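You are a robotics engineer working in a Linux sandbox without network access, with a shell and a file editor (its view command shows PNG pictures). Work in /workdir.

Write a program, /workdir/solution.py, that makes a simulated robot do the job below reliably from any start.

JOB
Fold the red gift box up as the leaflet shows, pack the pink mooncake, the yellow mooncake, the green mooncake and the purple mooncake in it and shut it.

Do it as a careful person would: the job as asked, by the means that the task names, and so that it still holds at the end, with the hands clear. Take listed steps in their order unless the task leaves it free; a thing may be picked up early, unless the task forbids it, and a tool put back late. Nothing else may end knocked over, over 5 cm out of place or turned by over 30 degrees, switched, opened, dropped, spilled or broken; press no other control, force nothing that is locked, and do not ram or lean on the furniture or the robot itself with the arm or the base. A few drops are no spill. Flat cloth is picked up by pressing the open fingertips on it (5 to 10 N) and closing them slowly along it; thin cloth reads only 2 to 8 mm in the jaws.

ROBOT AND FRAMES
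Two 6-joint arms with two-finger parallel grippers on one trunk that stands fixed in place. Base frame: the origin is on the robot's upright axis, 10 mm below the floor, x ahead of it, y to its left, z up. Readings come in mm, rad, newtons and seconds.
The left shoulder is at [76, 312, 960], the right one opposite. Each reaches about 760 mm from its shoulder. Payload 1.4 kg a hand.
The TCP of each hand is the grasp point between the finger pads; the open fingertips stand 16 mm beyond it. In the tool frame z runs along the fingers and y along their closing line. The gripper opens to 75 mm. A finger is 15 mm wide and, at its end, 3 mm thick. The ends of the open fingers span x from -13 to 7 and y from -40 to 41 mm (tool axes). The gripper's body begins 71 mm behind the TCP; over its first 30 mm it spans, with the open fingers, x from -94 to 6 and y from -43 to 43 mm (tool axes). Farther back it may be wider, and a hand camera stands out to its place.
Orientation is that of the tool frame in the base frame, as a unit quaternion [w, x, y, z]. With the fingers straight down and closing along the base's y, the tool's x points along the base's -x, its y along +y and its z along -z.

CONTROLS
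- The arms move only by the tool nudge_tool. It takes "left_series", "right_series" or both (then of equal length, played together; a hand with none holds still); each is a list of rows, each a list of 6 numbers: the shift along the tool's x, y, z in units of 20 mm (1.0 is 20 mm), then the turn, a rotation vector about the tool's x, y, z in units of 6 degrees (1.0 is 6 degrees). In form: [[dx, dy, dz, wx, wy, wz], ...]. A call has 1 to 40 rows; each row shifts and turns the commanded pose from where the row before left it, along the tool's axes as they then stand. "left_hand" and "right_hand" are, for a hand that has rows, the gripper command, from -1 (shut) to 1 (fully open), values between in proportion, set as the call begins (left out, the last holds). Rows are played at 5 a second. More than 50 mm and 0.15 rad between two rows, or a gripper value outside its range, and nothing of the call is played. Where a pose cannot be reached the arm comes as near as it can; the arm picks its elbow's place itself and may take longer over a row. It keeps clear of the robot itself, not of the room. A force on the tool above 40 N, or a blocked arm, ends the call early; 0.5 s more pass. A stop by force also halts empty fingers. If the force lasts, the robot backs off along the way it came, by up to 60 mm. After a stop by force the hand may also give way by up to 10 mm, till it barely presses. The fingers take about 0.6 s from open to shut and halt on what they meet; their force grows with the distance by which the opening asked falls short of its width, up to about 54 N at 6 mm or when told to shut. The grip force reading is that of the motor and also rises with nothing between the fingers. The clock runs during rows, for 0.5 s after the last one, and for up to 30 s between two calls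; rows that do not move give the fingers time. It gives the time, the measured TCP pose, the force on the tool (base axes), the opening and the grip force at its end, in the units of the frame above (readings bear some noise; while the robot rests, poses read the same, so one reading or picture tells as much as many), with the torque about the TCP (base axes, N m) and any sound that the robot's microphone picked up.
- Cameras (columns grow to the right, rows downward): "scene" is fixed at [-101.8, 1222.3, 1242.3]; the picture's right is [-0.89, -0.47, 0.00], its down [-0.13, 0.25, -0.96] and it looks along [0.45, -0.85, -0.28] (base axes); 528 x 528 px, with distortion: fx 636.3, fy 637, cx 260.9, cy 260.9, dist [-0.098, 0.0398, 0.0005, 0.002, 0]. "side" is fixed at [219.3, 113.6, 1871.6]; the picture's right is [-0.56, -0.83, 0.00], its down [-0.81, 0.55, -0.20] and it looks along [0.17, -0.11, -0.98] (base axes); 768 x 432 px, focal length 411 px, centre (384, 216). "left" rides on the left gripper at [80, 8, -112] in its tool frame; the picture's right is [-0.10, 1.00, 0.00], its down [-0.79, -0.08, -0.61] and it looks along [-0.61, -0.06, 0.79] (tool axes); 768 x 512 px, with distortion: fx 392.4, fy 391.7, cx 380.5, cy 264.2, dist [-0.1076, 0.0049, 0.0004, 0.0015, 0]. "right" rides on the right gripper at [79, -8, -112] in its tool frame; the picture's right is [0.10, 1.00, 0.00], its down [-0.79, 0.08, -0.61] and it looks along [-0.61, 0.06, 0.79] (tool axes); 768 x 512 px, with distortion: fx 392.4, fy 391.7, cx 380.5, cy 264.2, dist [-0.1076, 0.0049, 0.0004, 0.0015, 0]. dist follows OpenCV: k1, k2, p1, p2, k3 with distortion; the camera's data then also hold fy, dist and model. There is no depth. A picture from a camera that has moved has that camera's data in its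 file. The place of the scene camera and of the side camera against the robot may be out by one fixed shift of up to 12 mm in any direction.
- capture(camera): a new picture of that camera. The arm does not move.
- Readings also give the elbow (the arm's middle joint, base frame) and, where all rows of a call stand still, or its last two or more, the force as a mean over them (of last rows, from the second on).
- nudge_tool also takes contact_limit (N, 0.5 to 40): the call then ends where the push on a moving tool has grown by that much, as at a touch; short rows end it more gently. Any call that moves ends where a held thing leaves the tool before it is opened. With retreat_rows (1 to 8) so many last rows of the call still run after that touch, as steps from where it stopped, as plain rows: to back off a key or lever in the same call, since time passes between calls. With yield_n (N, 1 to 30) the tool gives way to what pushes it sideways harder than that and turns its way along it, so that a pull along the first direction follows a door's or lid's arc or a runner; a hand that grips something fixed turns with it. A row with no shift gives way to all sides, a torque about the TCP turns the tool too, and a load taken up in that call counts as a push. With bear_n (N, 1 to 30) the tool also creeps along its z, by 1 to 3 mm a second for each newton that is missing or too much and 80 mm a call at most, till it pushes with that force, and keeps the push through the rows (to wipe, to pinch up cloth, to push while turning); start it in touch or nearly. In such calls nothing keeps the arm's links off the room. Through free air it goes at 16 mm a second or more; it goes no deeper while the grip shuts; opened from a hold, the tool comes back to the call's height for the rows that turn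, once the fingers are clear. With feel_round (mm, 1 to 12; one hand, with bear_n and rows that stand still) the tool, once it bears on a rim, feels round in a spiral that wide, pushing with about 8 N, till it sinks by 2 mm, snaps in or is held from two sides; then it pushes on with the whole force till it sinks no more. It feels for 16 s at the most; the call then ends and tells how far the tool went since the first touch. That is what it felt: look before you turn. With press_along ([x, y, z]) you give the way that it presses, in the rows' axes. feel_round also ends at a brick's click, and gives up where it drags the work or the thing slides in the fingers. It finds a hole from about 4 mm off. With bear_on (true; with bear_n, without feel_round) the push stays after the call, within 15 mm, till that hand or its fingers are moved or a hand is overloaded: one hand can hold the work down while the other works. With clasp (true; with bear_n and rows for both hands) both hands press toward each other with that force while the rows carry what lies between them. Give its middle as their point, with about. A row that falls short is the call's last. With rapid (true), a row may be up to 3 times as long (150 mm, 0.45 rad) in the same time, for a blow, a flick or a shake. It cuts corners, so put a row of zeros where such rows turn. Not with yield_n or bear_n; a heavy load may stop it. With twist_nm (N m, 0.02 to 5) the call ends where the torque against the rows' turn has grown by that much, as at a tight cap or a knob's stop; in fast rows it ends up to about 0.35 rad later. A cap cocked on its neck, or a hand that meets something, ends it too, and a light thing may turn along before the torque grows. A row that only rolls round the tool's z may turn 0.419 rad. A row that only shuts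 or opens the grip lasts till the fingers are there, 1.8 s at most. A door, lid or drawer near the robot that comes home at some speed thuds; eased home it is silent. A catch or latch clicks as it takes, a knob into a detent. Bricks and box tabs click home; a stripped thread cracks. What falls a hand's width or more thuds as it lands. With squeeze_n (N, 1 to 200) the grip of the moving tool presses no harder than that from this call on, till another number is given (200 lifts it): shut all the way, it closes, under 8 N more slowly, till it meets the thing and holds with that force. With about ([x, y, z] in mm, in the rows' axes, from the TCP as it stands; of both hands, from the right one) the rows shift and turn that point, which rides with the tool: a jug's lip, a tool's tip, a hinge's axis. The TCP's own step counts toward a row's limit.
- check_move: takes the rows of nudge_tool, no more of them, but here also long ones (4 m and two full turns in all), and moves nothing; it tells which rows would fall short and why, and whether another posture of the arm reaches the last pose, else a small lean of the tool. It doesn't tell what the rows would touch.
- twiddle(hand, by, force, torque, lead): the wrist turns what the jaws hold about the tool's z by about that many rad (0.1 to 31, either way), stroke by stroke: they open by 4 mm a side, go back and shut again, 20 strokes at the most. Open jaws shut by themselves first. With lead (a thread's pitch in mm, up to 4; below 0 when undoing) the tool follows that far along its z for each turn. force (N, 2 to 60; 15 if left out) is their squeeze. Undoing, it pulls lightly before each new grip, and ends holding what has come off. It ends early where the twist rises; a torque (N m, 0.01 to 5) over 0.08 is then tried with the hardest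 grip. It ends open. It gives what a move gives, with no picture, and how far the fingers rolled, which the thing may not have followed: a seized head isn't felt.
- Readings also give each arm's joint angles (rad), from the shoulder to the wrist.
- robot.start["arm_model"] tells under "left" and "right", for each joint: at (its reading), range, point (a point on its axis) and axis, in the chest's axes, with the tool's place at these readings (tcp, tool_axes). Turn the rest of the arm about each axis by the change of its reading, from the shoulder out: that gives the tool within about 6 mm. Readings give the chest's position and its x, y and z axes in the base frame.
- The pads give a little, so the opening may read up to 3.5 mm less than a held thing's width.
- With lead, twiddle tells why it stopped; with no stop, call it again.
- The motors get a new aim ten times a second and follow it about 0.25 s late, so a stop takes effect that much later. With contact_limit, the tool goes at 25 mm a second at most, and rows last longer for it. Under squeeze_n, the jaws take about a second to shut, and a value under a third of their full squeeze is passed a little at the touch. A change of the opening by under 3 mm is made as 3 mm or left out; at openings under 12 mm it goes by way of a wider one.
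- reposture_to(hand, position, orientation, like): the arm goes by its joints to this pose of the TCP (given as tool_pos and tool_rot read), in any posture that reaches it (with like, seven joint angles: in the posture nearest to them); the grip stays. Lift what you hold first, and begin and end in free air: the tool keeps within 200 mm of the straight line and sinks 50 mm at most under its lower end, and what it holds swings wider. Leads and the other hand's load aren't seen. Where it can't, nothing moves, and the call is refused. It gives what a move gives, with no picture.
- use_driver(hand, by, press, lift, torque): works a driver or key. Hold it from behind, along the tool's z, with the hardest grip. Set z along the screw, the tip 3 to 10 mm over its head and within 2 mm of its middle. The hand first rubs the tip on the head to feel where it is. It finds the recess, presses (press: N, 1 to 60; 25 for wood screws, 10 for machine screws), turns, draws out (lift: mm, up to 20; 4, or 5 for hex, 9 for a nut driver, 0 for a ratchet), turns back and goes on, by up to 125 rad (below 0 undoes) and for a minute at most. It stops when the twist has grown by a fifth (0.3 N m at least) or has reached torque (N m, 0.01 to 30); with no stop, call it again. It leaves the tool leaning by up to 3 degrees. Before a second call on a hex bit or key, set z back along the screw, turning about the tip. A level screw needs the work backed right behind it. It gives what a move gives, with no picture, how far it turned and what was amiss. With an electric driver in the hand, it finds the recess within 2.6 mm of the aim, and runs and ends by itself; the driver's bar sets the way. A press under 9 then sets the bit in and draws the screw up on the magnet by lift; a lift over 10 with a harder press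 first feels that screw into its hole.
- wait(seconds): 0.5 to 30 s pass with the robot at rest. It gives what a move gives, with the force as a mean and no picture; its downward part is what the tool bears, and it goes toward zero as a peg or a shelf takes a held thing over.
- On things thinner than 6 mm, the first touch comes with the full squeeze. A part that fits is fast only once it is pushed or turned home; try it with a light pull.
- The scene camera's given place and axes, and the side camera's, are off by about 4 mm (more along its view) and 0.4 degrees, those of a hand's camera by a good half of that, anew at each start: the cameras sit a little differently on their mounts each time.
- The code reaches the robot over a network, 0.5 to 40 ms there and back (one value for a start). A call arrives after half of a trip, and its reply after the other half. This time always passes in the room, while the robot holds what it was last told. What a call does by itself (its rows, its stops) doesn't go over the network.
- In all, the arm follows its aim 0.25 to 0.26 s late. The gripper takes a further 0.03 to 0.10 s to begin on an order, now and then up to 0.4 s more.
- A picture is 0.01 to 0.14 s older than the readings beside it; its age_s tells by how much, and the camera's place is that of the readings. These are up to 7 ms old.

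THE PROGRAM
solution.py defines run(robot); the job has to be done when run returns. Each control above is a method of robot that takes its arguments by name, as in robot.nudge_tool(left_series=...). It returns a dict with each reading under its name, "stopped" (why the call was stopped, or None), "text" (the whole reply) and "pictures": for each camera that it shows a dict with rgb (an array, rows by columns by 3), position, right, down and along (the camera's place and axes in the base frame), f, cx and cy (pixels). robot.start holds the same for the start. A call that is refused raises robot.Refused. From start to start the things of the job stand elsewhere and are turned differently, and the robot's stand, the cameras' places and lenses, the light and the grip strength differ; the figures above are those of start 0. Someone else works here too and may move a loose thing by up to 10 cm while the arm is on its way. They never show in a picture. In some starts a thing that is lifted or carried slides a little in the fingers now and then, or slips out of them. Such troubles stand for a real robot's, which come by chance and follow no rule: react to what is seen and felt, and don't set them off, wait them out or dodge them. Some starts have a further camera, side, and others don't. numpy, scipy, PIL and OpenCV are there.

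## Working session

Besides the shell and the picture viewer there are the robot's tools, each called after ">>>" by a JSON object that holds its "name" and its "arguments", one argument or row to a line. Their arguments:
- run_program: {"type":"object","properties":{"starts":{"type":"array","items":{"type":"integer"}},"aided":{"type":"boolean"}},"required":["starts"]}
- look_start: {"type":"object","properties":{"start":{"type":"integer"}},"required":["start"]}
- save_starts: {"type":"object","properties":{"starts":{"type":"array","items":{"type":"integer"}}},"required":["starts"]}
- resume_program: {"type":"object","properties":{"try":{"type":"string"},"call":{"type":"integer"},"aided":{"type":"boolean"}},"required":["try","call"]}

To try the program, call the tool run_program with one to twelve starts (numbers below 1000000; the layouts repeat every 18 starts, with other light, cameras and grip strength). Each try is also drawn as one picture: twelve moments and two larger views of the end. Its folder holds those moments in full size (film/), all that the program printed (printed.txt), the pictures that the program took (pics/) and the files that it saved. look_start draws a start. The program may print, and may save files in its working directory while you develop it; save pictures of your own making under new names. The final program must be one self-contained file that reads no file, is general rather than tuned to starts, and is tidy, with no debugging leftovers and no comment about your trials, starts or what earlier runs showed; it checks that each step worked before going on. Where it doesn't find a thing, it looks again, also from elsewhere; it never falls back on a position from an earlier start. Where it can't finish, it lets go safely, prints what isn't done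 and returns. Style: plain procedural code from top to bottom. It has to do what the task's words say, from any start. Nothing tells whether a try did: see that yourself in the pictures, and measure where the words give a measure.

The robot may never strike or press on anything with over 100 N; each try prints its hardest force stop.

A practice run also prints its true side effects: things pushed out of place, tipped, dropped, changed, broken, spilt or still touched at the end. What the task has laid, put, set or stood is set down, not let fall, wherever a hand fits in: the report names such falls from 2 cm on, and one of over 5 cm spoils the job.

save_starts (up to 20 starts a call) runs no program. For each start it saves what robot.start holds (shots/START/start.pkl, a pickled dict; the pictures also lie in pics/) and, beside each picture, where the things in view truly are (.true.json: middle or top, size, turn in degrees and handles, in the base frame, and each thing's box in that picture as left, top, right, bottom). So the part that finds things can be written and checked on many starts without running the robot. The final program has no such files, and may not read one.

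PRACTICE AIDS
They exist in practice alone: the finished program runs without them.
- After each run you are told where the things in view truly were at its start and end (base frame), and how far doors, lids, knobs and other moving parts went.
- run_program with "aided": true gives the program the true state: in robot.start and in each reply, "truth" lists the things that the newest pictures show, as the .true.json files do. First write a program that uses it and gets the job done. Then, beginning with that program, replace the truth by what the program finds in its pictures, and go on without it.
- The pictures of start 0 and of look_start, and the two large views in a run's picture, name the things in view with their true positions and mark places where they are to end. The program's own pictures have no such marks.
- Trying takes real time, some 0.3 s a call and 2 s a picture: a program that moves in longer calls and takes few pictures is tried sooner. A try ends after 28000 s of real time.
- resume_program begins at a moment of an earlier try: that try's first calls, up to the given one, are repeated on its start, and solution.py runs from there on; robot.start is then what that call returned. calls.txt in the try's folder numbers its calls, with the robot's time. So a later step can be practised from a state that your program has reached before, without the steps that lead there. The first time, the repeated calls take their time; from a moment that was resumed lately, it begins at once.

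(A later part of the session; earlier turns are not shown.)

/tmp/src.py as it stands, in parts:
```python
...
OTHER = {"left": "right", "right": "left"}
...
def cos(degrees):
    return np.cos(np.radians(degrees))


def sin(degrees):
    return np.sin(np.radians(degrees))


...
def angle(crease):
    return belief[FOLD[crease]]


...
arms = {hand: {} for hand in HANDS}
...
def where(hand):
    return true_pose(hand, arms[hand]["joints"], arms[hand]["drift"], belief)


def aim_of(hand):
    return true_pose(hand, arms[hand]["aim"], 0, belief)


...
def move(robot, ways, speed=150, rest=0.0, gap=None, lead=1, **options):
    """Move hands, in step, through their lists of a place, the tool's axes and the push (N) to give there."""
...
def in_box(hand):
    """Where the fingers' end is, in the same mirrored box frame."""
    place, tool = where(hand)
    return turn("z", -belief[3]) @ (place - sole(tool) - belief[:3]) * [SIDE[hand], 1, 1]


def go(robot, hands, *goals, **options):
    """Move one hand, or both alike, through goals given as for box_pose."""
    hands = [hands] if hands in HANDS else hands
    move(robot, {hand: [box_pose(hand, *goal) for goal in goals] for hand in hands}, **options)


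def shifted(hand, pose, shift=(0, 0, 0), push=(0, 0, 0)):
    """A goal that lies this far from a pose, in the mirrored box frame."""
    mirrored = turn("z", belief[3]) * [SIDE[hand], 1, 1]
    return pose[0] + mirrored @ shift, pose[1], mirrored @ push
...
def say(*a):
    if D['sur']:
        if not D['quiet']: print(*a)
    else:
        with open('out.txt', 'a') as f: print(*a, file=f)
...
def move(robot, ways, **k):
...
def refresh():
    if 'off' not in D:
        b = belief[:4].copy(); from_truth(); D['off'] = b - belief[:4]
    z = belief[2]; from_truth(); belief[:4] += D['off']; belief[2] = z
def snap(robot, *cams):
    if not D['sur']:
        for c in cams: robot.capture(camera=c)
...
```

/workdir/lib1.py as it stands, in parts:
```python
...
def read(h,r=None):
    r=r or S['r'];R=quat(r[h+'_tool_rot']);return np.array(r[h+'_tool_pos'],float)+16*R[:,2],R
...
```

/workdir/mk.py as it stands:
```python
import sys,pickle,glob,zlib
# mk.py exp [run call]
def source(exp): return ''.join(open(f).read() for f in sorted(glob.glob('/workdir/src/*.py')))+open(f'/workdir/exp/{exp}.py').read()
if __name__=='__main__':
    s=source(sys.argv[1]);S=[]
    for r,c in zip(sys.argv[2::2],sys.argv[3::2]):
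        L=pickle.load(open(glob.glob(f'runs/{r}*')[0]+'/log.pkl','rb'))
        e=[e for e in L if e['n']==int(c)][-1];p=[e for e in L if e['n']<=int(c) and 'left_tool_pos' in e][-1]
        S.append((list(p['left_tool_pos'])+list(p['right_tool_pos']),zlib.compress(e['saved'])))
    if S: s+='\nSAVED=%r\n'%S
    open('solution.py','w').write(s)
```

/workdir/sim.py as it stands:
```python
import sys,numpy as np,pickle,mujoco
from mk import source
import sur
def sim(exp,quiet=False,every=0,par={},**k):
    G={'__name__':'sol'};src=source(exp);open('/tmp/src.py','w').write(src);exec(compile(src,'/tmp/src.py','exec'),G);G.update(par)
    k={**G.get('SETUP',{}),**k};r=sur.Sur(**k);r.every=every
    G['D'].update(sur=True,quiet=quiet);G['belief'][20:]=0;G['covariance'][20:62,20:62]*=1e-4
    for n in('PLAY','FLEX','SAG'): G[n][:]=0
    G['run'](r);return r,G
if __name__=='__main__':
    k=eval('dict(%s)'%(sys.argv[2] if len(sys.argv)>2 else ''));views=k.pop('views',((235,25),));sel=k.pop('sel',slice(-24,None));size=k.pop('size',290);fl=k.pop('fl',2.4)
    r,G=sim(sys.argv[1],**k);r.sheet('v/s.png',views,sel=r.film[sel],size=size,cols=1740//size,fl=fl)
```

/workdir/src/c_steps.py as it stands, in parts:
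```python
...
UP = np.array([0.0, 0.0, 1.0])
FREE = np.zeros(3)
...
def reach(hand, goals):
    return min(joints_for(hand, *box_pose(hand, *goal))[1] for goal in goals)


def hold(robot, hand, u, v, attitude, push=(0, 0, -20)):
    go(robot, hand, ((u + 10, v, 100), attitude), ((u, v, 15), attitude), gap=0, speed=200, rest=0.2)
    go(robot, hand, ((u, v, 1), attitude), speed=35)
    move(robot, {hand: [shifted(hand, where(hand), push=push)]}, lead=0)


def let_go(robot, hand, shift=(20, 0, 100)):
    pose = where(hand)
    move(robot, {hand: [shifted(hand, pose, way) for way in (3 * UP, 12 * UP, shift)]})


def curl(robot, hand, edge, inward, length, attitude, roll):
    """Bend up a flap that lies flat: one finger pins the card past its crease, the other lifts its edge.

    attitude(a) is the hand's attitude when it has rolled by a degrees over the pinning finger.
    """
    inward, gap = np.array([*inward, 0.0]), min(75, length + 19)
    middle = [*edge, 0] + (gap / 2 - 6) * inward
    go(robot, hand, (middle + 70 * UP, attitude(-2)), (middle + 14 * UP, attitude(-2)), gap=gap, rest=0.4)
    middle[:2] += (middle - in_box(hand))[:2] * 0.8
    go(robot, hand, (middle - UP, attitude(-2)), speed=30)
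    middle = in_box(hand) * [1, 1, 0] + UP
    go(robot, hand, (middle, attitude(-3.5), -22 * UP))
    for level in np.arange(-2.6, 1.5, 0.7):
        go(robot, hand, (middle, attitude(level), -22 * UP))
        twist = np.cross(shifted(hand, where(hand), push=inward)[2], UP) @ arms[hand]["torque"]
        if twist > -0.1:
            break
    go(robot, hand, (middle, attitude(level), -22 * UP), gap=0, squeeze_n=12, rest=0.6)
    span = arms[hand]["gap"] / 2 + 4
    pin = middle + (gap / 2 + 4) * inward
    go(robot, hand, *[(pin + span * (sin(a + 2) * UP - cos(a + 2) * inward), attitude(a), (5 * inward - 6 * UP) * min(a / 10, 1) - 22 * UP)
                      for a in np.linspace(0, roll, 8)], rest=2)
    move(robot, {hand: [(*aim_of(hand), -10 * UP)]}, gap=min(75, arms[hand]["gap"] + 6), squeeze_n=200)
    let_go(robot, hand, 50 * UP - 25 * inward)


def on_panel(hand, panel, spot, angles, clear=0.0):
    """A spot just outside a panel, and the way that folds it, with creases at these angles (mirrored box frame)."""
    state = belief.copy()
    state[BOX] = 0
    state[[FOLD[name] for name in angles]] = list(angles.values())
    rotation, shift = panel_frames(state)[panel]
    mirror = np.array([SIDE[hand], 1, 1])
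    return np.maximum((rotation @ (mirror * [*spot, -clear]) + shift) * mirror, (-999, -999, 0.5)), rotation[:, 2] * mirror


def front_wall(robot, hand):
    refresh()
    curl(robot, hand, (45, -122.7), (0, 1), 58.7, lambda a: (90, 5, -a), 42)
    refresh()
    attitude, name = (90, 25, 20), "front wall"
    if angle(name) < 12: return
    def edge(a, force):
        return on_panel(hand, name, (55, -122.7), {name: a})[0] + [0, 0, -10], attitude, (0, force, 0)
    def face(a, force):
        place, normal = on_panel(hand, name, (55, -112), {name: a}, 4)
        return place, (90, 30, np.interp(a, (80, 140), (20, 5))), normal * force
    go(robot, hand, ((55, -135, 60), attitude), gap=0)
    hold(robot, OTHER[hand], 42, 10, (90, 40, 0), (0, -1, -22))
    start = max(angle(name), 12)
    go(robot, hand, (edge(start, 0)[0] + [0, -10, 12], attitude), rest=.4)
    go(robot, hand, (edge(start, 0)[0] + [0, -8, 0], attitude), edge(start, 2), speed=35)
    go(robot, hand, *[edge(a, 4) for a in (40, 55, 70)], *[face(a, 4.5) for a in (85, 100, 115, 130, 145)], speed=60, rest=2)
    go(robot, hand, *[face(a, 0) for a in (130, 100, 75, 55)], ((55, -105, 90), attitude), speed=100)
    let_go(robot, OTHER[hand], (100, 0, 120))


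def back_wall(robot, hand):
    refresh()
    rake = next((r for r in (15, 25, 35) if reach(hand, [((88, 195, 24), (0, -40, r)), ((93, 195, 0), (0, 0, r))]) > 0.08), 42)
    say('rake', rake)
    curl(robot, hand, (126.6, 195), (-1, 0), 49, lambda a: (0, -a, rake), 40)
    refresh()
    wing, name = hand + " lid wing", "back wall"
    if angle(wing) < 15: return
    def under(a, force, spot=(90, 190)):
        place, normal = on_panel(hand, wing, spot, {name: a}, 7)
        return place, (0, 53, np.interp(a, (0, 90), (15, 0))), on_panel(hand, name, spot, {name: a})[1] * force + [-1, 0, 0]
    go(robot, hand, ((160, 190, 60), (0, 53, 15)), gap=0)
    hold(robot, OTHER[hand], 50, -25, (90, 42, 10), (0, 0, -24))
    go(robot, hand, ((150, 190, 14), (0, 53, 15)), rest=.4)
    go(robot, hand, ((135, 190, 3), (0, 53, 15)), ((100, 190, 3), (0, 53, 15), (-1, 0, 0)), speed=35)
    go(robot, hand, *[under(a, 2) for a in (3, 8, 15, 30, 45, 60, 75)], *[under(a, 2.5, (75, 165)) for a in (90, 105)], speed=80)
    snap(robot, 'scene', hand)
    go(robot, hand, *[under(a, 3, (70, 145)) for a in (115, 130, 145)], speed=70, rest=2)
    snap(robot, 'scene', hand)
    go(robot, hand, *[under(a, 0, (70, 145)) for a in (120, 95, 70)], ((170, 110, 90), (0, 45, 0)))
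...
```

```bash
cd /workdir && python3 - <<'E'
s=open('src/c_steps.py').read()
a=s.index("def curl(");b=s.index("def on_panel")
s=s[:a]+'''def curl(robot, hand, edge, inward, length, attitude, roll):
    """Bend up a flap that lies flat: one finger pins the card past its crease, the other lifts its edge.

    attitude(a) is the hand's attitude when it has rolled by a degrees over the pinning finger.
    """
    inward, gap = np.array([*inward, 0.0]), min(75, length + 19)
    middle = [*edge, 0] + (gap / 2 - 5.5) * inward
    go(robot, hand, (middle + 70 * UP, attitude(-2)), (middle + 14 * UP, attitude(-2)), gap=gap, rest=0.4)
    middle[:2] += (middle - in_box(hand))[:2] * 0.8
    go(robot, hand, (middle - UP, attitude(-2)), speed=30)
    middle = in_box(hand) * [1, 1, 0] + UP
    go(robot, hand, (middle, attitude(-3.5), -22 * UP))
    for level in np.arange(-2.6, 1.5, 0.7):
        go(robot, hand, (middle, attitude(level), -22 * UP))
        if np.cross(shifted(hand, where(hand), push=inward)[2], UP) @ arms[hand]["torque"] > -0.1:
            break
    go(robot, hand, (middle, attitude(level), -22 * UP), gap=0, squeeze_n=14, rest=0.6)
    span = arms[hand]["gap"] / 2 + 4
    pin = middle + (gap / 2 + 4) * inward
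    for a in np.r_[level - 2, np.linspace(4, roll, 5)]:
        goal = pin + span * (sin(a + 2) * UP - cos(a + 2) * inward), attitude(a), np.interp(a, (0, 10), (2, 5)) * inward - 26 * UP
        if arms[hand]["gap"] < length - 4 or reach(hand, [goal]) < 0.02:
            break
        go(robot, hand, goal, rest=1.6 * (a == roll))
        say('   tw', round(np.cross(shifted(hand, where(hand), push=inward)[2], UP) @ arms[hand]["torque"],2))
    move(robot, {hand: [(*aim_of(hand), -10 * UP)]}, gap=min(75, arms[hand]["gap"] + 6), squeeze_n=200)
    let_go(robot, hand, 50 * UP - 25 * inward)


'''+s[b:]
a=s.index("def front_wall")
s=s[:a]+'''def front_wall(robot, hand):
    name, attitude = "front wall", (90, 25, 20)
    for _ in range(3):
        refresh()
        if angle(name) < 14:
            curl(robot, hand, (45, -122.7), (0, 1), 58.7, lambda a: (90, 3, -a), 33)
    refresh()
    def edge(a, force):
        return on_panel(hand, name, (55, -122.7), {name: a})[0] + [0, 0, -12], attitude, (0, force, 0)
    def face(a, force):
        place, normal = on_panel(hand, name, (55, -110), {name: a}, 4)
        return place, (90, 30, np.interp(a, (80, 140), (20, 5))), normal * force
    go(robot, hand, ((55, -135, 60), attitude), gap=0)
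    hold(robot, OTHER[hand], 42, 15, (90, 40, 0), (0, -1, -24))
    start = max(angle(name), 14)
    go(robot, hand, (edge(start, 0)[0] + [0, -10, 12], attitude), rest=0.4)
    go(robot, hand, (edge(start, 0)[0] + [0, -8, 2], attitude), edge(start + 2, 2), edge(start + 4, 5), speed=35)
    go(robot, hand, *[edge(a, 5) for a in (30, 40, 55, 70)], *[face(a, 5.5) for a in (85, 100, 115, 130, 145, 160)], speed=60, rest=4)
    go(robot, hand, *[face(a, 0) for a in (145, 125, 100, 75, 60)], ((55, -105, 90), attitude), speed=100)
    let_go(robot, OTHER[hand], (100, 0, 120))


def back_wall(robot, hand):
    refresh()
    rake = next((r for r in (15, 25, 35) if reach(hand, [((88, 195, 24), (0, -40, r)), ((93, 195, 0), (0, 0, r))]) > 0.08), 42)
    say('rake', rake)
    curl(robot, hand, (126.6, 195), (-1, 0), 49, lambda a: (0, -a, rake), 42)
    refresh()
    wing, name = hand + " lid wing", "back wall"
    if angle(wing) < 15: return
    def under(a, force, spot=(90, 190), panel=wing):
        place, normal = on_panel(hand, panel, spot, {name: a}, 7)
        return place, (0, np.interp(a, (90, 160), (53, 35)), np.interp(a, (0, 50), (15, 0))), on_panel(hand, name, spot, {name: a})[1] * force
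    go(robot, hand, ((160, 190, 60), (0, 53, 15)), gap=0)
    hold(robot, OTHER[hand], 45, -20, (90, 42, 10), (0, 0, -24))
    go(robot, hand, ((150, 190, 14), (0, 53, 15)), rest=.4)
    go(robot, hand, ((135, 190, 3), (0, 53, 15)), ((95, 190, 3), (0, 53, 15)), speed=35)
    go(robot, hand, *[under(a, 2.5, (83, 190)) for a in (3, 8, 15, 30, 45, 60)], *[under(a, 2.5, (70, 175), 'lid') for a in (80, 100)], speed=80)
    go(robot, hand, *[under(a, 0, (68, 175), 'lid') for a in (75, 42)])
    let_go(robot, OTHER[hand], (80, 0, 60))
    hold(robot, OTHER[hand], 130, -10, (0, 50, 0), (0, 0, -24))
    go(robot, hand, *[under(a, 2.5, (64, 170), 'lid') for a in (60, 90, 115, 135, 150, 162)], speed=100, rest=4)
    snap(robot, 'scene', hand)
    go(robot, hand, *[under(a, 0, (66, 170), 'lid') for a in (145, 120, 95, 70)], ((180, 110, 110), (0, 45, 0)))
    let_go(robot, OTHER[hand], (60, 0, 120))
'''
open('src/c_steps.py','w').write(s)
E
python3 mk.py h1 014_start2 39 014_start6 39 014_start16 39; python3 sim.py h1 "pose=(308,19,-83),sel=slice(-12,None),stiff=1.3" | cut -c1-170| tail -16
```

```text
35 hold r(130 -10 15)e(1 -2 -2)F(1 -1 -1)  Lf-2~LLW
36 hold r(130 -10 1)e(0 -1 1)F(0 -1 2) BW=34 L=14 LLW=40 RGB=316,10,741/-89 Lf-2~LLW Rf-0~ROW
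37 hold r(130 -11 2)e(0 0 0)F(0 -1 22) RGB=316,9,741/-89 RWT=1 Lf-2~LLW Rf-0~ROW
38 move l(64 123 90)e(2 -2 6)F(2 2 1) BW=48 L=26 LIW=-1 LLW=54 LOW=-2 LWT=-1 RBE=-1 RFE=3 RGB=316,9,747/-89t3 RIW=-1 ROW=3 Lf-2~LLW Rf-0~ROW Lf-0~LLW
39 move l(64 71 107)e(4 -4 -3)F(3 1 0) BW=79 L=31 RBE=-4 RFE=4 RGB=316,9,749/-89t4 ROW=5 Lf-0~LLW Rf-0~ROW
40 move l(64 26 100)e(5 0 -5)F(2 2 0) BW=102 L=33 LLW=56 RBE=-8 RFE=7 RGB=314,7,752/-88t6 ROW=7 Lf-0~LLW Rf-0~ROW Lf+0~LLW
41 move l(64 -6 81)e(9 -1 -8)F(3 3 0) BW=107 L=35 LLW=64 RBE=0 RFE=2 RGB=304,1,745/-82t2 ROW=2 Lf-0~LLW Rf-0~ROW
42 move l(64 -24 60)e(10 0 -8)F(2 2 1) BW=116 L=38 LIW=0 LLW=65 LOW=0 LWT=0 RFE=0 RGB=301,-0,741/-81 ROW=0 Lf-0~LLW Rf-0~ROW
43 move l(64 -35 41)e(10 1 -8)F(2 1 0) BW=125 L=43 LLW=67 TF=-1 Lf-0~LLW Rf-0~ROW Ttrunk~TF
44 move l(66 -19 68)e(7 2 -4)F(3 0 0) BW=105 L=40 LLW=71 LOW=-1 RGB=300,-0,742/-81 TF=0 Ttrunk~TF Lf-0~LLW Rf-0~ROW
45 move l(66 17 97)e(5 -2 -3)F(3 -1 1) BW=83 L=38 LIW=-1 LLW=68 LOW=-2 LWT=-1 RFE=2 RGB=301,-0,745/-81t2 ROW=2 Lf-0~LLW Rf-0~ROW
46 move l(66 62 107)e(4 -1 -1)F(4 0 2) BW=62 L=27 LLW=70 RIW=0 Lf-0~LLW Rf-0~ROW
47 move l(66 107 98)e(5 1 1)F(3 0 2) BW=44 L=13 LLW=66 RGB=302,-2,745/-81t2 RIW=-1 Lf-0~LLW Rf-0~ROW
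48 move l(180 110 110)e(-1 1 0)F(-1 1 1) BW=72 L=21 LIW=0 LLW=39 LOW=0 LWT=0 RFE=0 RGB=302,-1,741/-81 RIW=0 ROW=0 Lf-0~LLW Rf-0~ROW
49 let_go r(196 -10 121)e(0 2 1)F(1 0 0) RGB=302,-2,741/-81 RWT=0 Rf-0~ROW
END t=70 BW=72 L=21 LLW=39 RGB=302,-2,741/-81
```

>>> {"name": "resume_program", "arguments": {
  "try": "014_start6",
  "call": 39,
  "aided": true
}}

```text
start 6: the program ran to its end; ended at 140 s after 56 calls; force stops 0; side effects: none; picture: runs/029_start6/film.png
truly, at the start (base frame, mm): red gift box middle [415.0, -82.0, 733.0], turned -81.0 degrees; pink mooncake middle [655.0, -297.0, 744.0], turned 113.0 degrees; red gift box inside top [419.0, -81.0, 735.0], turned -81.0 degrees; yellow mooncake middle [468.0, -390.0, 744.0], turned 42.0 degrees; green mooncake middle [372.0, 247.0, 744.0], turned 126.0 degrees; purple mooncake middle [613.0, 218.0, 744.0], turned -167.0 degrees; red gift box left inner wall middle [386.0, 97.0, 733.0], turned to 0.0 degrees (shut 90.0, open 0.0); red gift box left front ear middle [306.0, 15.0, 733.0], turned to -0.0 degrees (shut 90.0, open 0.0); red gift box left wall top middle [391.0, 66.0, 733.0], turned to 0.0 degrees (shut 90.0, open 0.0); red gift box left outer wall middle [396.0, 34.0, 733.0], turned to 0.0 degrees (shut 90.0, open 0.0); red gift box front wall middle [323.0, -97.0, 733.0], turned to 0.0 degrees (shut 90.0, open 0.0); red gift box right front ear middle [343.0, -209.0, 733.0], turned to -0.0 degrees (shut 90.0, open 0.0); red gift box left back ear middle [487.0, 45.0, 733.0], turned to 0.0 degrees (shut 90.0, open 0.0); red gift box right outer wall middle [434.0, -198.0, 733.0], turned to 0.0 degrees (shut 90.0, open 0.0); red gift box right wall top middle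 [439.0, -230.0, 733.0], turned to 0.0 degrees (shut 90.0, open 0.0); red gift box right inner wall middle [444.0, -261.0, 733.0], turned to 0.0 degrees (shut 90.0, open 0.0)
truly, at the end (base frame, mm): red gift box middle [422.0, -78.0, 734.0], turned -80.0 degrees; pink mooncake middle [655.0, -297.0, 744.0], turned 113.0 degrees; red gift box inside top [426.0, -78.0, 735.0], turned -80.0 degrees; yellow mooncake middle [468.0, -390.0, 744.0], turned 42.0 degrees; green mooncake middle [372.0, 247.0, 744.0], turned 126.0 degrees; purple mooncake middle [613.0, 218.0, 744.0], turned -167.0 degrees; red gift box right front ear middle [350.0, -205.0, 734.0], turned to 0.0 degrees (shut 90.0, open 0.0); red gift box front wall middle [330.0, -94.0, 734.0], turned to 0.0 degrees (shut 90.0, open 0.0); red gift box left wall top middle [397.0, 69.0, 734.0], turned to 0.0 degrees (shut 90.0, open 0.0); red gift box left inner wall middle [392.0, 101.0, 734.0], turned to 0.0 degrees (shut 90.0, open 0.0); red gift box left outer wall middle [402.0, 38.0, 734.0], turned to 0.0 degrees (shut 90.0, open 0.0); red gift box left back ear middle [493.0, 49.0, 734.0], turned to 0.0 degrees (shut 90.0, open 0.0); red gift box right outer wall middle [441.0, -194.0, 734.0], turned to 0.0 degrees (shut 90.0, open 0.0); red gift box left front ear middle [312.0, 18.0, 734.0], turned to 0.0 degrees (shut 90.0, open 0.0); red gift box right wall top middle [447.0, -226.0, 734.0], turned to 0.0 degrees (shut 90.0, open 0.0); red gift box right inner wall middle [452.0, -257.0, 734.0], turned to 0.0 degrees (shut 90.0, open 0.0)
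truly, parts that move: red gift box left inner wall turns from 90 (shut) to 0 (open) degrees: 0 at the start, 0 to 0 on the way, 0 at the end; red gift box left front ear turns from 90 (shut) to 0 (open) degrees: -0 at the start, -0 to -0 on the way, 0 at the end; red gift box left wall top turns from 90 (shut) to 0 (open) degrees: 0 at the start, 0 to 0 on the way, 0 at the end; red gift box left outer wall turns from 90 (shut) to 0 (open) degrees: 0 at the start, 0 to 0.1 on the way, 0 at the end; red gift box front wall turns from 90 (shut) to 0 (open) degrees: 0 at the start, 0 to 0.1 on the way, 0 at the end; red gift box right front ear turns from 90 (shut) to 0 (open) degrees: -0 at the start, -0 to -0 on the way, 0 at the end; red gift box left back ear turns from 90 (shut) to 0 (open) degrees: 0 at the start, 0 to 0 on the way, 0 at the end; red gift box right outer wall turns from 90 (shut) to 0 (open) degrees: 0 at the start, 0 to 0 on the way, 0 at the end
```

>>> {"name": "resume_program", "arguments": {
  "try": "014_start2",
  "call": 39,
  "aided": true
}}

```text
start 2: the program ran to its end; ended at 132 s after 50 calls; force stops 0; side effects: none; picture: runs/030_start2/film.png
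truly, at the start (base frame, mm): red gift box middle [308.0, 19.0, 747.0], turned -83.0 degrees; pink mooncake middle [507.0, -232.0, 758.0], turned -104.0 degrees; red gift box inside top [312.0, 19.0, 749.0], turned -83.0 degrees; yellow mooncake middle [612.0, -121.0, 758.0], turned -147.0 degrees; green mooncake middle [393.0, 332.0, 758.0], turned -173.0 degrees; purple mooncake middle [520.0, 343.0, 758.0], turned 131.0 degrees; red gift box right wall top middle [326.0, -130.0, 747.0], turned to 0.0 degrees (shut 90.0, open 0.0); red gift box right outer wall middle [322.0, -98.0, 747.0], turned to 0.0 degrees (shut 90.0, open 0.0); red gift box right inner wall middle [330.0, -161.0, 747.0], turned to 0.0 degrees (shut 90.0, open 0.0); red gift box left inner wall middle [285.0, 199.0, 747.0], turned to 0.0 degrees (shut 90.0, open 0.0); red gift box left wall top middle [289.0, 168.0, 747.0], turned to 0.0 degrees (shut 90.0, open 0.0); red gift box right front ear middle [231.0, -105.0, 747.0], turned to -0.0 degrees (shut 90.0, open 0.0); red gift box left back ear middle [385.0, 143.0, 747.0], turned to 0.0 degrees (shut 90.0, open 0.0); red gift box left outer wall middle [293.0, 136.0, 747.0], turned to 0.0 degrees (shut 90.0, open 0.0); red gift box right back ear middle [413.0, -82.0, 747.0], turned to 0.0 degrees (shut 90.0, open 0.0); red gift box front wall middle [216.0, 7.0, 747.0], turned to 0.0 degrees (shut 90.0, open 0.0)
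truly, at the end (base frame, mm): red gift box middle [310.0, 16.0, 747.0], turned -86.0 degrees; pink mooncake middle [507.0, -232.0, 758.0], turned -104.0 degrees; red gift box inside top [314.0, 16.0, 749.0], turned -86.0 degrees; yellow mooncake middle [612.0, -121.0, 758.0], turned -147.0 degrees; green mooncake middle [393.0, 332.0, 758.0], turned -173.0 degrees; purple mooncake middle [520.0, 343.0, 758.0], turned 131.0 degrees; red gift box right inner wall middle [324.0, -165.0, 748.0], turned to -0.0 degrees (shut 90.0, open 0.0); red gift box right wall top middle [321.0, -133.0, 747.0], turned to 0.3 degrees (shut 90.0, open 0.0); red gift box left back ear middle [392.0, 136.0, 754.0], turned to 0.1 degrees (shut 90.0, open 0.0); red gift box right outer wall middle [319.0, -101.0, 747.0], turned to -0.0 degrees (shut 90.0, open 0.0); red gift box left inner wall middle [296.0, 197.0, 747.0], turned to -0.0 degrees (shut 90.0, open 0.0); red gift box left lid wing middle [483.0, 123.0, 788.0], turned to 37.6 degrees (shut 90.0, open 0.0); red gift box left wall top middle [299.0, 166.0, 747.0], turned to -0.0 degrees (shut 90.0, open 0.0); red gift box left outer wall middle [301.0, 133.0, 747.0], turned to 0.0 degrees (shut 90.0, open 0.0); red gift box right back ear middle [409.0, -90.0, 754.0], turned to 0.0 degrees (shut 90.0, open 0.0); red gift box right front ear middle [227.0, -104.0, 747.0], turned to 0.0 degrees (shut 90.0, open 0.0)
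truly, parts that move: red gift box right wall top turns from 90 (shut) to 0 (open) degrees: 0 at the start, 0 to 0.3 on the way, 0.3 at the end; red gift box right outer wall turns from 90 (shut) to 0 (open) degrees: 0 at the start, 0 to 0 on the way, -0 at the end; red gift box right inner wall turns from 90 (shut) to 0 (open) degrees: 0 at the start, 0 to 0 on the way, -0 at the end; red gift box left inner wall turns from 90 (shut) to 0 (open) degrees: 0 at the start, 0 to 0 on the way, -0 at the end; red gift box left wall top turns from 90 (shut) to 0 (open) degrees: 0 at the start, 0 to 0 on the way, -0 at the end; red gift box right front ear turns from 90 (shut) to 0 (open) degrees: -0 at the start, -0 to -0 on the way, 0 at the end; red gift box left back ear turns from 90 (shut) to 0 (open) degrees: 0 at the start, 0 to 0.1 on the way, 0.1 at the end; red gift box left outer wall turns from 90 (shut) to 0 (open) degrees: 0 at the start, 0 to 0 on the way, 0 at the end
```

```bash
cd /workdir && ./o 029; ./o 030
```

```text
== runs/029_start6
40 move r(45 -91 70)e(-1 -2 -1)F(0 -2 0) GM=372,247,744/126 PM=613,218,744/-167 PM=655,-297,744/113 RGB=415,-82,733/-81 YM=468,-390,744/42 
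41 move r(45 -91 14)e(0 -3 -2)F(0 1 1)  
42 curl r(45 -88 -1)e(0 -2 5)F(0 -3 5) RGB=417,-81,734/-81 
43 curl r(45 -91 1)e(1 -2 1)F(-1 2 20)  
44 curl r(45 -91 1)e(0 1 2)F(-2 0 24)  
45 curl r(45 -91 1)e(0 1 2)F(0 -5 25)  
46 curl r(45 -91 1)e(0 3 2)F(-1 -4 23)g64.5/12 RGB=416,-82,734/-81 
47 curl r(45 -85 0)e(1 -10 2)F(-3 -3 27)g50.7/6  
   tw -0.26
48 curl r(45 -86 0)e(1 -7 2)F(-3 -1 14)g56.6/0 RGB=417,-81,734/-81 
49 let_go r(46 -117 52)e(-2 2 0)F(0 2 -1)g56.6/0  
50 move r(45 -91 70)e(0 0 -1)F(1 -2 1)  
51 move r(45 -91 14)e(2 -4 -3)F(-1 0 1)  
52 curl r(43 -88 -1)e(-1 -1 5)F(1 -3 7) RGB=419,-80,733/-81 
53 curl r(43 -89 1)e(0 -3 1)F(0 3 19) RGB=419,-80,734/-81 
54 curl r(43 -89 1)e(-1 0 2)F(-2 -1 23)  
55 curl r(43 -89 1)e(-1 0 2)F(0 -5 25)  
56 curl r(43 -89 1)e(-1 3 1)F(-1 -3 22)g65.0/14 RGB=418,-80,734/-81 
57 curl r(43 -84 0)e(1 -10 1)F(-2 -3 27)g52.5/4 RGB=419,-80,734/-81 
   tw -0.46
58 curl r(43 -84 0)e(0 -7 3)F(-1 0 14)g58.3/0  
59 let_go r(43 -116 52)e(-1 2 -1)F(0 1 1)g58.3/0  
60 move r(45 -91 70)e(-2 4 1)F(1 -2 0)  
61 move r(45 -91 14)e(1 -3 -1)F(0 0 1)  
62 curl r(45 -88 -1)e(-1 -1 5)F(0 -3 4) RGB=422,-79,733/-80 
63 curl r(43 -89 1)e(1 -2 1)F(0 1 21) RGB=423,-79,734/-80 
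64 curl r(43 -89 1)e(0 1 2)F(-1 -1 26)  
65 curl r(43 -89 1)e(0 1 2)F(-1 -5 26)  
66 curl r(43 -89 1)e(0 4 2)F(-1 -3 24)g64.3/14 RGB=421,-79,734/-81 
67 curl r(43 -84 0)e(1 -8 1)F(-2 -4 28)g53.4/7 RGB=422,-79,734/-80 
   tw -0.29
68 curl r(43 -84 0)e(1 -5 3)F(-1 1 14)g59.8/0  
69 let_go r(44 -114 52)e(-1 2 2)F(0 2 0)g59.9/0  
70 front_w r(55 -135 60)e(5 -6 -1)F(0 1 -1)  
71 hold l(42 15 15)e(2 0 -1)F(0 1 1)  
72 hold l(42 15 1)e(1 1 3)F(1 1 1)  
73 hold l(43 16 4)e(4 -7 -8)F(-5 2 18) RGB=422,-79,733/-80 
74 front_w r(55 -131 15)e(1 -5 -1)F(0 0 0)  
75 move r(55 -129 5)e(0 -5 -1)F(0 -1 2)  
76 move r(55 -121 5)e(-3 14 6)F(0 -1 2)  
77 move r(55 -120 7)e(-7 37 22)F(-1 1 -1)  
78 move r(55 -115 19)e(-8 47 27)F(0 0 -2)  
79 move r(55 -109 27)e(-7 48 29)F(0 0 -1)  
80 move r(55 -98 37)e(-6 46 28)F(-1 1 -2)  
81 move r(55 -84 44)e(-3 45 25)F(0 -2 0)  
82 move r(55 -72 47)e(0 48 27)F(0 -2 1)  
83 move r(55 -60 47)e(1 49 24)F(-1 -2 0)  
84 move r(55 -48 45)e(3 41 16)F(0 -2 1)  
85 move r(55 -38 39)e(4 32 7)F(0 -2 0)  
86 move r(55 -29 31)e(5 21 -1)F(-1 -3 1)  
87 move r(55 -22 21)e(5 10 -8)F(0 -2 1)  
88 move r(55 -29 31)e(1 6 0)F(1 2 -1)  
89 move r(55 -41 41)e(-1 -6 -1)F(-1 1 0)  
90 move r(55 -60 47)e(1 -8 -2)F(0 0 0)  
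91 move r(55 -80 45)e(1 -10 -5)F(0 1 0)  
92 move r(55 -91 39)e(2 -2 -1)F(0 2 -1)  
93 move r(55 -105 90)e(-3 8 6)F(-1 0 -1)  
94 let_go l(148 8 116)e(-3 6 3)F(-2 2 1) RGB=422,-78,734/-80 
END t=0 GM=372,247,744/126 PM=613,218,744/-167 PM=655,-297,744/113 RGB=422,-78,734/-80 YM=468,-390,744/42
== runs/030_start2
rake 25
40 move l(98 195 70)e(0 -4 0)F(1 -2 0)g67.8/0 GM=393,332,758/-173 PM=507,-232,758/-104 PM=520,343,758/131 RGB=308,19,747/-83 YM=612,-121,758/-147 
41 move l(98 195 14)e(0 -3 -3)F(0 0 1)g67.8/0  
42 curl l(98 198 -1)e(0 -2 1)F(0 -2 1)g67.8/0  
43 curl l(98 196 1)e(4 -7 -10)F(-4 4 16)g67.4/0  
44 curl l(98 196 1)e(2 -4 -7)F(-1 1 20)g67.4/0  
45 curl l(98 196 1)e(1 -4 -7)F(2 1 19)g62.4/10 RGB=308,20,747/-83 
46 curl l(95 196 -1)e(9 -9 -8)F(1 2 25)g51.8/6  
   tw -0.31
47 curl l(95 196 5)e(7 -5 -9)F(7 2 24)g48.8/14 LLW=6 
   tw 0.5
48 curl l(94 196 10)e(4 -2 -11)F(8 1 24)g48.6/12 LLW=16 
   tw 0.46
49 curl l(92 196 16)e(3 -1 -13)F(9 3 23)g48.2/11 LLW=25 
   tw 0.32
50 curl l(89 196 21)e(2 -1 -16)F(9 2 23)g47.6/9 LLW=35 
   tw 0.18
51 curl l(85 196 25)e(3 0 -19)F(10 2 22)g45.0/9 LLW=44 
   tw 0.06
52 curl l(86 196 26)e(5 1 -13)F(2 2 6)g50.4/0 LLW=19 RGB=307,18,747/-83 
53 let_go l(116 196 62)e(0 0 -3)F(-3 3 -1)g51.0/0 RGB=306,18,747/-83 
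54 back_wa l(160 190 60)e(5 -1 -6)F(1 0 0)  
55 hold r(45 -20 15)e(3 -3 -3)F(0 0 2)  
56 hold r(45 -20 1)e(1 1 1)F(1 0 6) RGB=307,19,747/-83 
57 hold r(46 -20 2)e(3 -9 -6)F(-1 0 19) RGB=308,20,747/-83 
58 back_wa l(150 190 14)e(0 -3 -1)F(0 0 1)  
59 move l(135 190 3)e(1 -3 1)F(1 1 2)  
60 move l(95 190 3)e(7 0 -2)F(3 -1 1) LLW=32 RGB=309,19,747/-84 
61 move l(85 190 3)e(4 6 3)F(3 -2 1) LLW=41 RGB=311,17,747/-86 
62 move l(85 189 14)e(2 3 -3)F(1 -1 -4) BW=3 LLW=42 
63 move l(85 187 29)e(2 -1 -4)F(0 -1 -3) BW=8 L=2 LLW=43 
64 move l(85 175 60)e(5 -2 -9)F(1 0 -5) BW=18 L=6 LLW=46 
65 move l(85 156 87)e(7 -2 -12)F(2 1 -4) BW=33 L=7 
66 move l(85 131 108)e(8 -4 -11)F(2 4 -3) BW=51 LLW=48 
67 move l(70 90 109)e(2 -15 -6)F(-1 2 -1) BW=13 LLW=38 
68 move l(70 52 112)e(0 -15 -2)F(0 2 -1)  
69 move l(68 99 107)e(1 1 -1)F(-1 -2 0)  
70 move l(68 151 70)e(0 -1 1)F(-1 -3 0) L=-2 
71 let_go r(131 -29 55)e(-3 6 3)F(0 -1 -1) BW=14 RGB=310,16,747/-86 
72 hold r(130 -10 15)e(1 -2 -1)F(1 0 1)  
73 hold r(130 -10 1)e(1 -3 -1)F(0 -2 1)  
74 hold r(131 -13 0)e(3 0 -5)F(-1 2 21)  
75 move l(64 123 90)e(-3 -9 3)F(0 2 -1)  
76 move l(64 71 107)e(0 -16 -1)F(1 1 0)  
77 move l(64 25 100)e(2 -16 -3)F(0 1 -1)  
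78 move l(64 -6 81)e(6 -17 -5)F(-1 3 0)  
79 move l(64 -24 60)e(9 -16 -8)F(0 1 0)  
80 move l(64 -35 41)e(9 -9 -8)F(0 1 1)  
83 move l(66 -19 68)e(-1 6 1)F(0 0 -1)  
84 move l(66 17 97)e(1 3 -3)F(0 -2 0)  
85 move l(66 62 107)e(2 2 -3)F(0 -2 1)  
86 move l(66 107 98)e(1 0 -1)F(0 -2 0)  
87 move l(180 110 110)e(0 1 -2)F(-2 -1 -1)  
88 let_go r(194 -13 115)e(-1 6 -2)F(0 0 0)  
END t=0 BW=14 GM=393,332,758/-173 L=-2 LLW=38 PM=507,-232,758/-104 PM=520,343,758/131 RGB=310,16,747/-86 YM=612,-121,758/-147
```

```bash
cd /workdir && python3 - <<'E'
s=open('src/c_steps.py').read()
a=s.index("    go(robot, hand, (middle, attitude(level), -22 * UP), gap=0");b=s.index("    move(robot, {hand: [(*aim_of(hand), -10")
s=s[:a]+'''    go(robot, hand, (middle, attitude(level), -22 * UP), gap=0, squeeze_n=11, rest=0.6)
    pin, push = middle + (gap / 2 + 4) * inward, -25 * UP
    for a in np.linspace(3, roll, 6):
        push = push + 0.5 * (5 + shifted(hand, where(hand), push=inward)[2] @ arms[hand]["force"]) * inward
        goal = pin + (arms[hand]["gap"] / 2 + 4) * (sin(a + 2) * UP - cos(a + 2) * inward), attitude(a), push
        if arms[hand]["gap"] < length - 4 or reach(hand, [goal]) < 0.02:
            break
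        go(robot, hand, goal, rest=1.6 * (a == roll))
'''+s[b:]
s=s.replace("lambda a: (90, 3, -a), 33)","lambda a: (90, 22, -a), 33)")
a=s.index("    def under(a, force")
s=s[:a]+'''    def fork(a, force):
        place, normal = on_panel(hand, "lid", (80, 190), {name: a}, 1)
        return np.maximum(place, (0, 0, 4)), (0.8 * a, 67, np.interp(a, (0, 50), (10, 0))), normal * force, 37.5
    def behind(a, force, u=35):
        place, normal = on_panel(hand, "lid", (u, 180), {name: a, "lid": 0}, 7)
        return place, (0, np.interp(a, (90, 160), (70, 35)), 0), normal * force
    go(robot, hand, ((160, 190, 50), (0, 67, 10), FREE, 37.5), gap=75)
    hold(robot, OTHER[hand], 45, -25, (90, 42, 10), (0, 0, -24))
    go(robot, hand, ((150, 190, 14), (0, 67, 10), FREE, 37.5), rest=.4)
    go(robot, hand, ((135, 190, 4), (0, 67, 10), FREE, 37.5), fork(0, 0), speed=35)
    snap(robot, 'scene', hand)
    go(robot, hand, *[fork(a, 3) for a in (5, 15, 30, 45, 60, 80, 100)], speed=80)
    snap(robot, 'scene', hand)
    go(robot, hand, fork(75, 0), fork(50, 0))
    move(robot, {hand: [shifted(hand, aim_of(hand), (80, -15, 20))]})
    let_go(robot, OTHER[hand], (80, 0, 60))
    refresh()
    start = angle(name) - 10
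    go(robot, hand, behind(start, 0, 150), gap=0)
    hold(robot, OTHER[hand], 125, -12, (0, 50, 0), (0, 0, -24))
    go(robot, hand, behind(start, 0), *[behind(a, 2.5) for a in (60, 90, 115, 135, 150, 162)], speed=100, rest=4)
    snap(robot, 'scene', hand)
    go(robot, hand, *[behind(a, 0) for a in (145, 120, 95, 70)], behind(70, 0, 170))
    let_go(robot, OTHER[hand], (60, 0, 120))
'''
s=s.replace('''    refresh()
    def edge(a, force):''','''    refresh()
    if angle(name) < 10: return
    def edge(a, force):''')
open('src/c_steps.py','w').write(s)
E
python3 mk.py h1 014_start2 39 014_start6 39 014_start16 39; python3 sim.py h1 "pose=(308,19,-83),sel=slice(-12,None),stiff=1.3" | cut -c1-170| tail -34 | grep -E "table|body|link|END|LIM"
```

```text
39 move l(35 171 46)e(1 0 1)F(1 0 0) BW=38 L=17 Rf-0~ROW Lbody0~LLW
40 move l(35 128 98)e(-2 -6 3)F(1 0 0) BW=52 L=27 RGB=314,6,741/-86 Lbody0~LLW Rf-0~ROW Lf-3~L Lf-3~LLW
END t=77 BW=67 L=42 LLW=21 RGB=311,4,741/-84
```

>>> {"name": "resume_program", "arguments": {
  "try": "014_start6",
  "call": 39,
  "aided": true
}}

```text
start 6: the program ran to its end; ended at 109 s after 34 calls; force stops 0; side effects: none; picture: runs/031_start6/film.png
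truly, at the start (base frame, mm): red gift box middle [415.0, -82.0, 733.0], turned -81.0 degrees; pink mooncake middle [655.0, -297.0, 744.0], turned 113.0 degrees; red gift box inside top [419.0, -81.0, 735.0], turned -81.0 degrees; yellow mooncake middle [468.0, -390.0, 744.0], turned 42.0 degrees; green mooncake middle [372.0, 247.0, 744.0], turned 126.0 degrees; purple mooncake middle [613.0, 218.0, 744.0], turned -167.0 degrees; red gift box left inner wall middle [386.0, 97.0, 733.0], turned to 0.0 degrees (shut 90.0, open 0.0); red gift box left front ear middle [306.0, 15.0, 733.0], turned to -0.0 degrees (shut 90.0, open 0.0); red gift box left wall top middle [391.0, 66.0, 733.0], turned to 0.0 degrees (shut 90.0, open 0.0); red gift box left outer wall middle [396.0, 34.0, 733.0], turned to 0.0 degrees (shut 90.0, open 0.0); red gift box front wall middle [323.0, -97.0, 733.0], turned to 0.0 degrees (shut 90.0, open 0.0); red gift box right front ear middle [343.0, -209.0, 733.0], turned to -0.0 degrees (shut 90.0, open 0.0); red gift box left back ear middle [487.0, 45.0, 733.0], turned to 0.0 degrees (shut 90.0, open 0.0); red gift box right outer wall middle [434.0, -198.0, 733.0], turned to 0.0 degrees (shut 90.0, open 0.0); red gift box right wall top middle [439.0, -230.0, 733.0], turned to 0.0 degrees (shut 90.0, open 0.0); red gift box right inner wall middle [444.0, -261.0, 733.0], turned to 0.0 degrees (shut 90.0, open 0.0)
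truly, at the end (base frame, mm): red gift box middle [419.0, -77.0, 734.0], turned -81.0 degrees; pink mooncake middle [655.0, -297.0, 744.0], turned 113.0 degrees; red gift box inside top [423.0, -76.0, 735.0], turned -81.0 degrees; yellow mooncake middle [468.0, -390.0, 744.0], turned 42.0 degrees; green mooncake middle [372.0, 247.0, 744.0], turned 126.0 degrees; purple mooncake middle [613.0, 218.0, 744.0], turned -167.0 degrees; red gift box right front ear middle [347.0, -203.0, 734.0], turned to 0.0 degrees (shut 90.0, open 0.0); red gift box front wall middle [328.0, -91.0, 734.0], turned to 0.0 degrees (shut 90.0, open 0.0); red gift box right outer wall middle [438.0, -193.0, 734.0], turned to 0.0 degrees (shut 90.0, open 0.0); red gift box right wall top middle [443.0, -225.0, 734.0], turned to -0.0 degrees (shut 90.0, open 0.0); red gift box right inner wall middle [448.0, -256.0, 734.0], turned to -0.0 degrees (shut 90.0, open 0.0); red gift box left front ear middle [310.0, 21.0, 734.0], turned to 0.0 degrees (shut 90.0, open 0.0); red gift box right back ear middle [528.0, -174.0, 734.0], turned to 0.0 degrees (shut 90.0, open 0.0); red gift box back wall middle [511.0, -62.0, 734.0], turned to -0.0 degrees (shut 90.0, open 0.0); red gift box left outer wall middle [400.0, 39.0, 734.0], turned to 0.0 degrees (shut 90.0, open 0.0); red gift box left wall top middle [395.0, 71.0, 734.0], turned to -0.0 degrees (shut 90.0, open 0.0)
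truly, parts that move: red gift box left inner wall turns from 90 (shut) to 0 (open) degrees: 0 at the start, 0 to 0 on the way, 0 at the end; red gift box left front ear turns from 90 (shut) to 0 (open) degrees: -0 at the start, -0 to -0 on the way, 0 at the end; red gift box left wall top turns from 90 (shut) to 0 (open) degrees: 0 at the start, 0 to 0 on the way, -0 at the end; red gift box left outer wall turns from 90 (shut) to 0 (open) degrees: 0 at the start, 0 to 0 on the way, 0 at the end; red gift box front wall turns from 90 (shut) to 0 (open) degrees: 0 at the start, 0 to 5.5 on the way, 0 at the end; red gift box right front ear turns from 90 (shut) to 0 (open) degrees: -0 at the start, -0 to -0 on the way, 0 at the end; red gift box left back ear turns from 90 (shut) to 0 (open) degrees: 0 at the start, 0 to 0 on the way, 0 at the end; red gift box right outer wall turns from 90 (shut) to 0 (open) degrees: 0 at the start, 0 to 0 on the way, 0 at the end
```

>>> {"name": "resume_program", "arguments": {
  "try": "014_start2",
  "call": 39,
  "aided": true
}}

```text
start 2: the program ran to its end; ended at 139 s after 56 calls; force stops 0; side effects: none; picture: runs/032_start2/film.png
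truly, at the start (base frame, mm): red gift box middle [308.0, 19.0, 747.0], turned -83.0 degrees; pink mooncake middle [507.0, -232.0, 758.0], turned -104.0 degrees; red gift box inside top [312.0, 19.0, 749.0], turned -83.0 degrees; yellow mooncake middle [612.0, -121.0, 758.0], turned -147.0 degrees; green mooncake middle [393.0, 332.0, 758.0], turned -173.0 degrees; purple mooncake middle [520.0, 343.0, 758.0], turned 131.0 degrees; red gift box right wall top middle [326.0, -130.0, 747.0], turned to 0.0 degrees (shut 90.0, open 0.0); red gift box right outer wall middle [322.0, -98.0, 747.0], turned to 0.0 degrees (shut 90.0, open 0.0); red gift box right inner wall middle [330.0, -161.0, 747.0], turned to 0.0 degrees (shut 90.0, open 0.0); red gift box left inner wall middle [285.0, 199.0, 747.0], turned to 0.0 degrees (shut 90.0, open 0.0); red gift box left wall top middle [289.0, 168.0, 747.0], turned to 0.0 degrees (shut 90.0, open 0.0); red gift box right front ear middle [231.0, -105.0, 747.0], turned to -0.0 degrees (shut 90.0, open 0.0); red gift box left back ear middle [385.0, 143.0, 747.0], turned to 0.0 degrees (shut 90.0, open 0.0); red gift box left outer wall middle [293.0, 136.0, 747.0], turned to 0.0 degrees (shut 90.0, open 0.0); red gift box right back ear middle [413.0, -82.0, 747.0], turned to 0.0 degrees (shut 90.0, open 0.0); red gift box front wall middle [216.0, 7.0, 747.0], turned to 0.0 degrees (shut 90.0, open 0.0)
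truly, at the end (base frame, mm): red gift box middle [309.0, 13.0, 747.0], turned -85.0 degrees; pink mooncake middle [507.0, -232.0, 758.0], turned -104.0 degrees; red gift box inside top [313.0, 14.0, 749.0], turned -85.0 degrees; yellow mooncake middle [612.0, -121.0, 758.0], turned -147.0 degrees; green mooncake middle [393.0, 332.0, 758.0], turned -173.0 degrees; purple mooncake middle [520.0, 343.0, 758.0], turned 131.0 degrees; red gift box left lid wing middle [351.0, 114.0, 867.0], turned to 24.7 degrees (shut 90.0, open 0.0); red gift box left back ear middle [366.0, 133.0, 775.0], turned to -1.4 degrees (shut 90.0, open 0.0); red gift box right lid wing middle [379.0, -79.0, 868.0], turned to 0.0 degrees (shut 90.0, open 0.0); red gift box right inner wall middle [326.0, -168.0, 748.0], turned to -0.0 degrees (shut 90.0, open 0.0); red gift box right wall top middle [323.0, -136.0, 747.0], turned to 1.3 degrees (shut 90.0, open 0.0); red gift box right outer wall middle [320.0, -104.0, 747.0], turned to -0.0 degrees (shut 90.0, open 0.0); red gift box right back ear middle [387.0, -93.0, 775.0], turned to -1.4 degrees (shut 90.0, open 0.0); red gift box left inner wall middle [292.0, 194.0, 747.0], turned to -0.0 degrees (shut 90.0, open 0.0); red gift box left wall top middle [295.0, 163.0, 747.0], turned to 0.0 degrees (shut 90.0, open 0.0); red gift box left outer wall middle [298.0, 130.0, 747.0], turned to 0.0 degrees (shut 90.0, open 0.0)
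truly, parts that move: red gift box right wall top turns from 90 (shut) to 0 (open) degrees: 0 at the start, 0 to 3.2 on the way, 1.3 at the end; red gift box right outer wall turns from 90 (shut) to 0 (open) degrees: 0 at the start, 0 to 3.6 on the way, -0 at the end; red gift box right inner wall turns from 90 (shut) to 0 (open) degrees: 0 at the start, 0 to 0 on the way, -0 at the end; red gift box left inner wall turns from 90 (shut) to 0 (open) degrees: 0 at the start, 0 to 0 on the way, -0 at the end; red gift box left wall top turns from 90 (shut) to 0 (open) degrees: 0 at the start, 0 to 0 on the way, 0 at the end; red gift box right front ear turns from 90 (shut) to 0 (open) degrees: -0 at the start, -0 to 3.4 on the way, 1 at the end; red gift box left back ear turns from 90 (shut) to 0 (open) degrees: 0 at the start, -1.4 to 0.1 on the way, -1.4 at the end; red gift box left outer wall turns from 90 (shut) to 0 (open) degrees: 0 at the start, 0 to 0 on the way, 0 at the end
```

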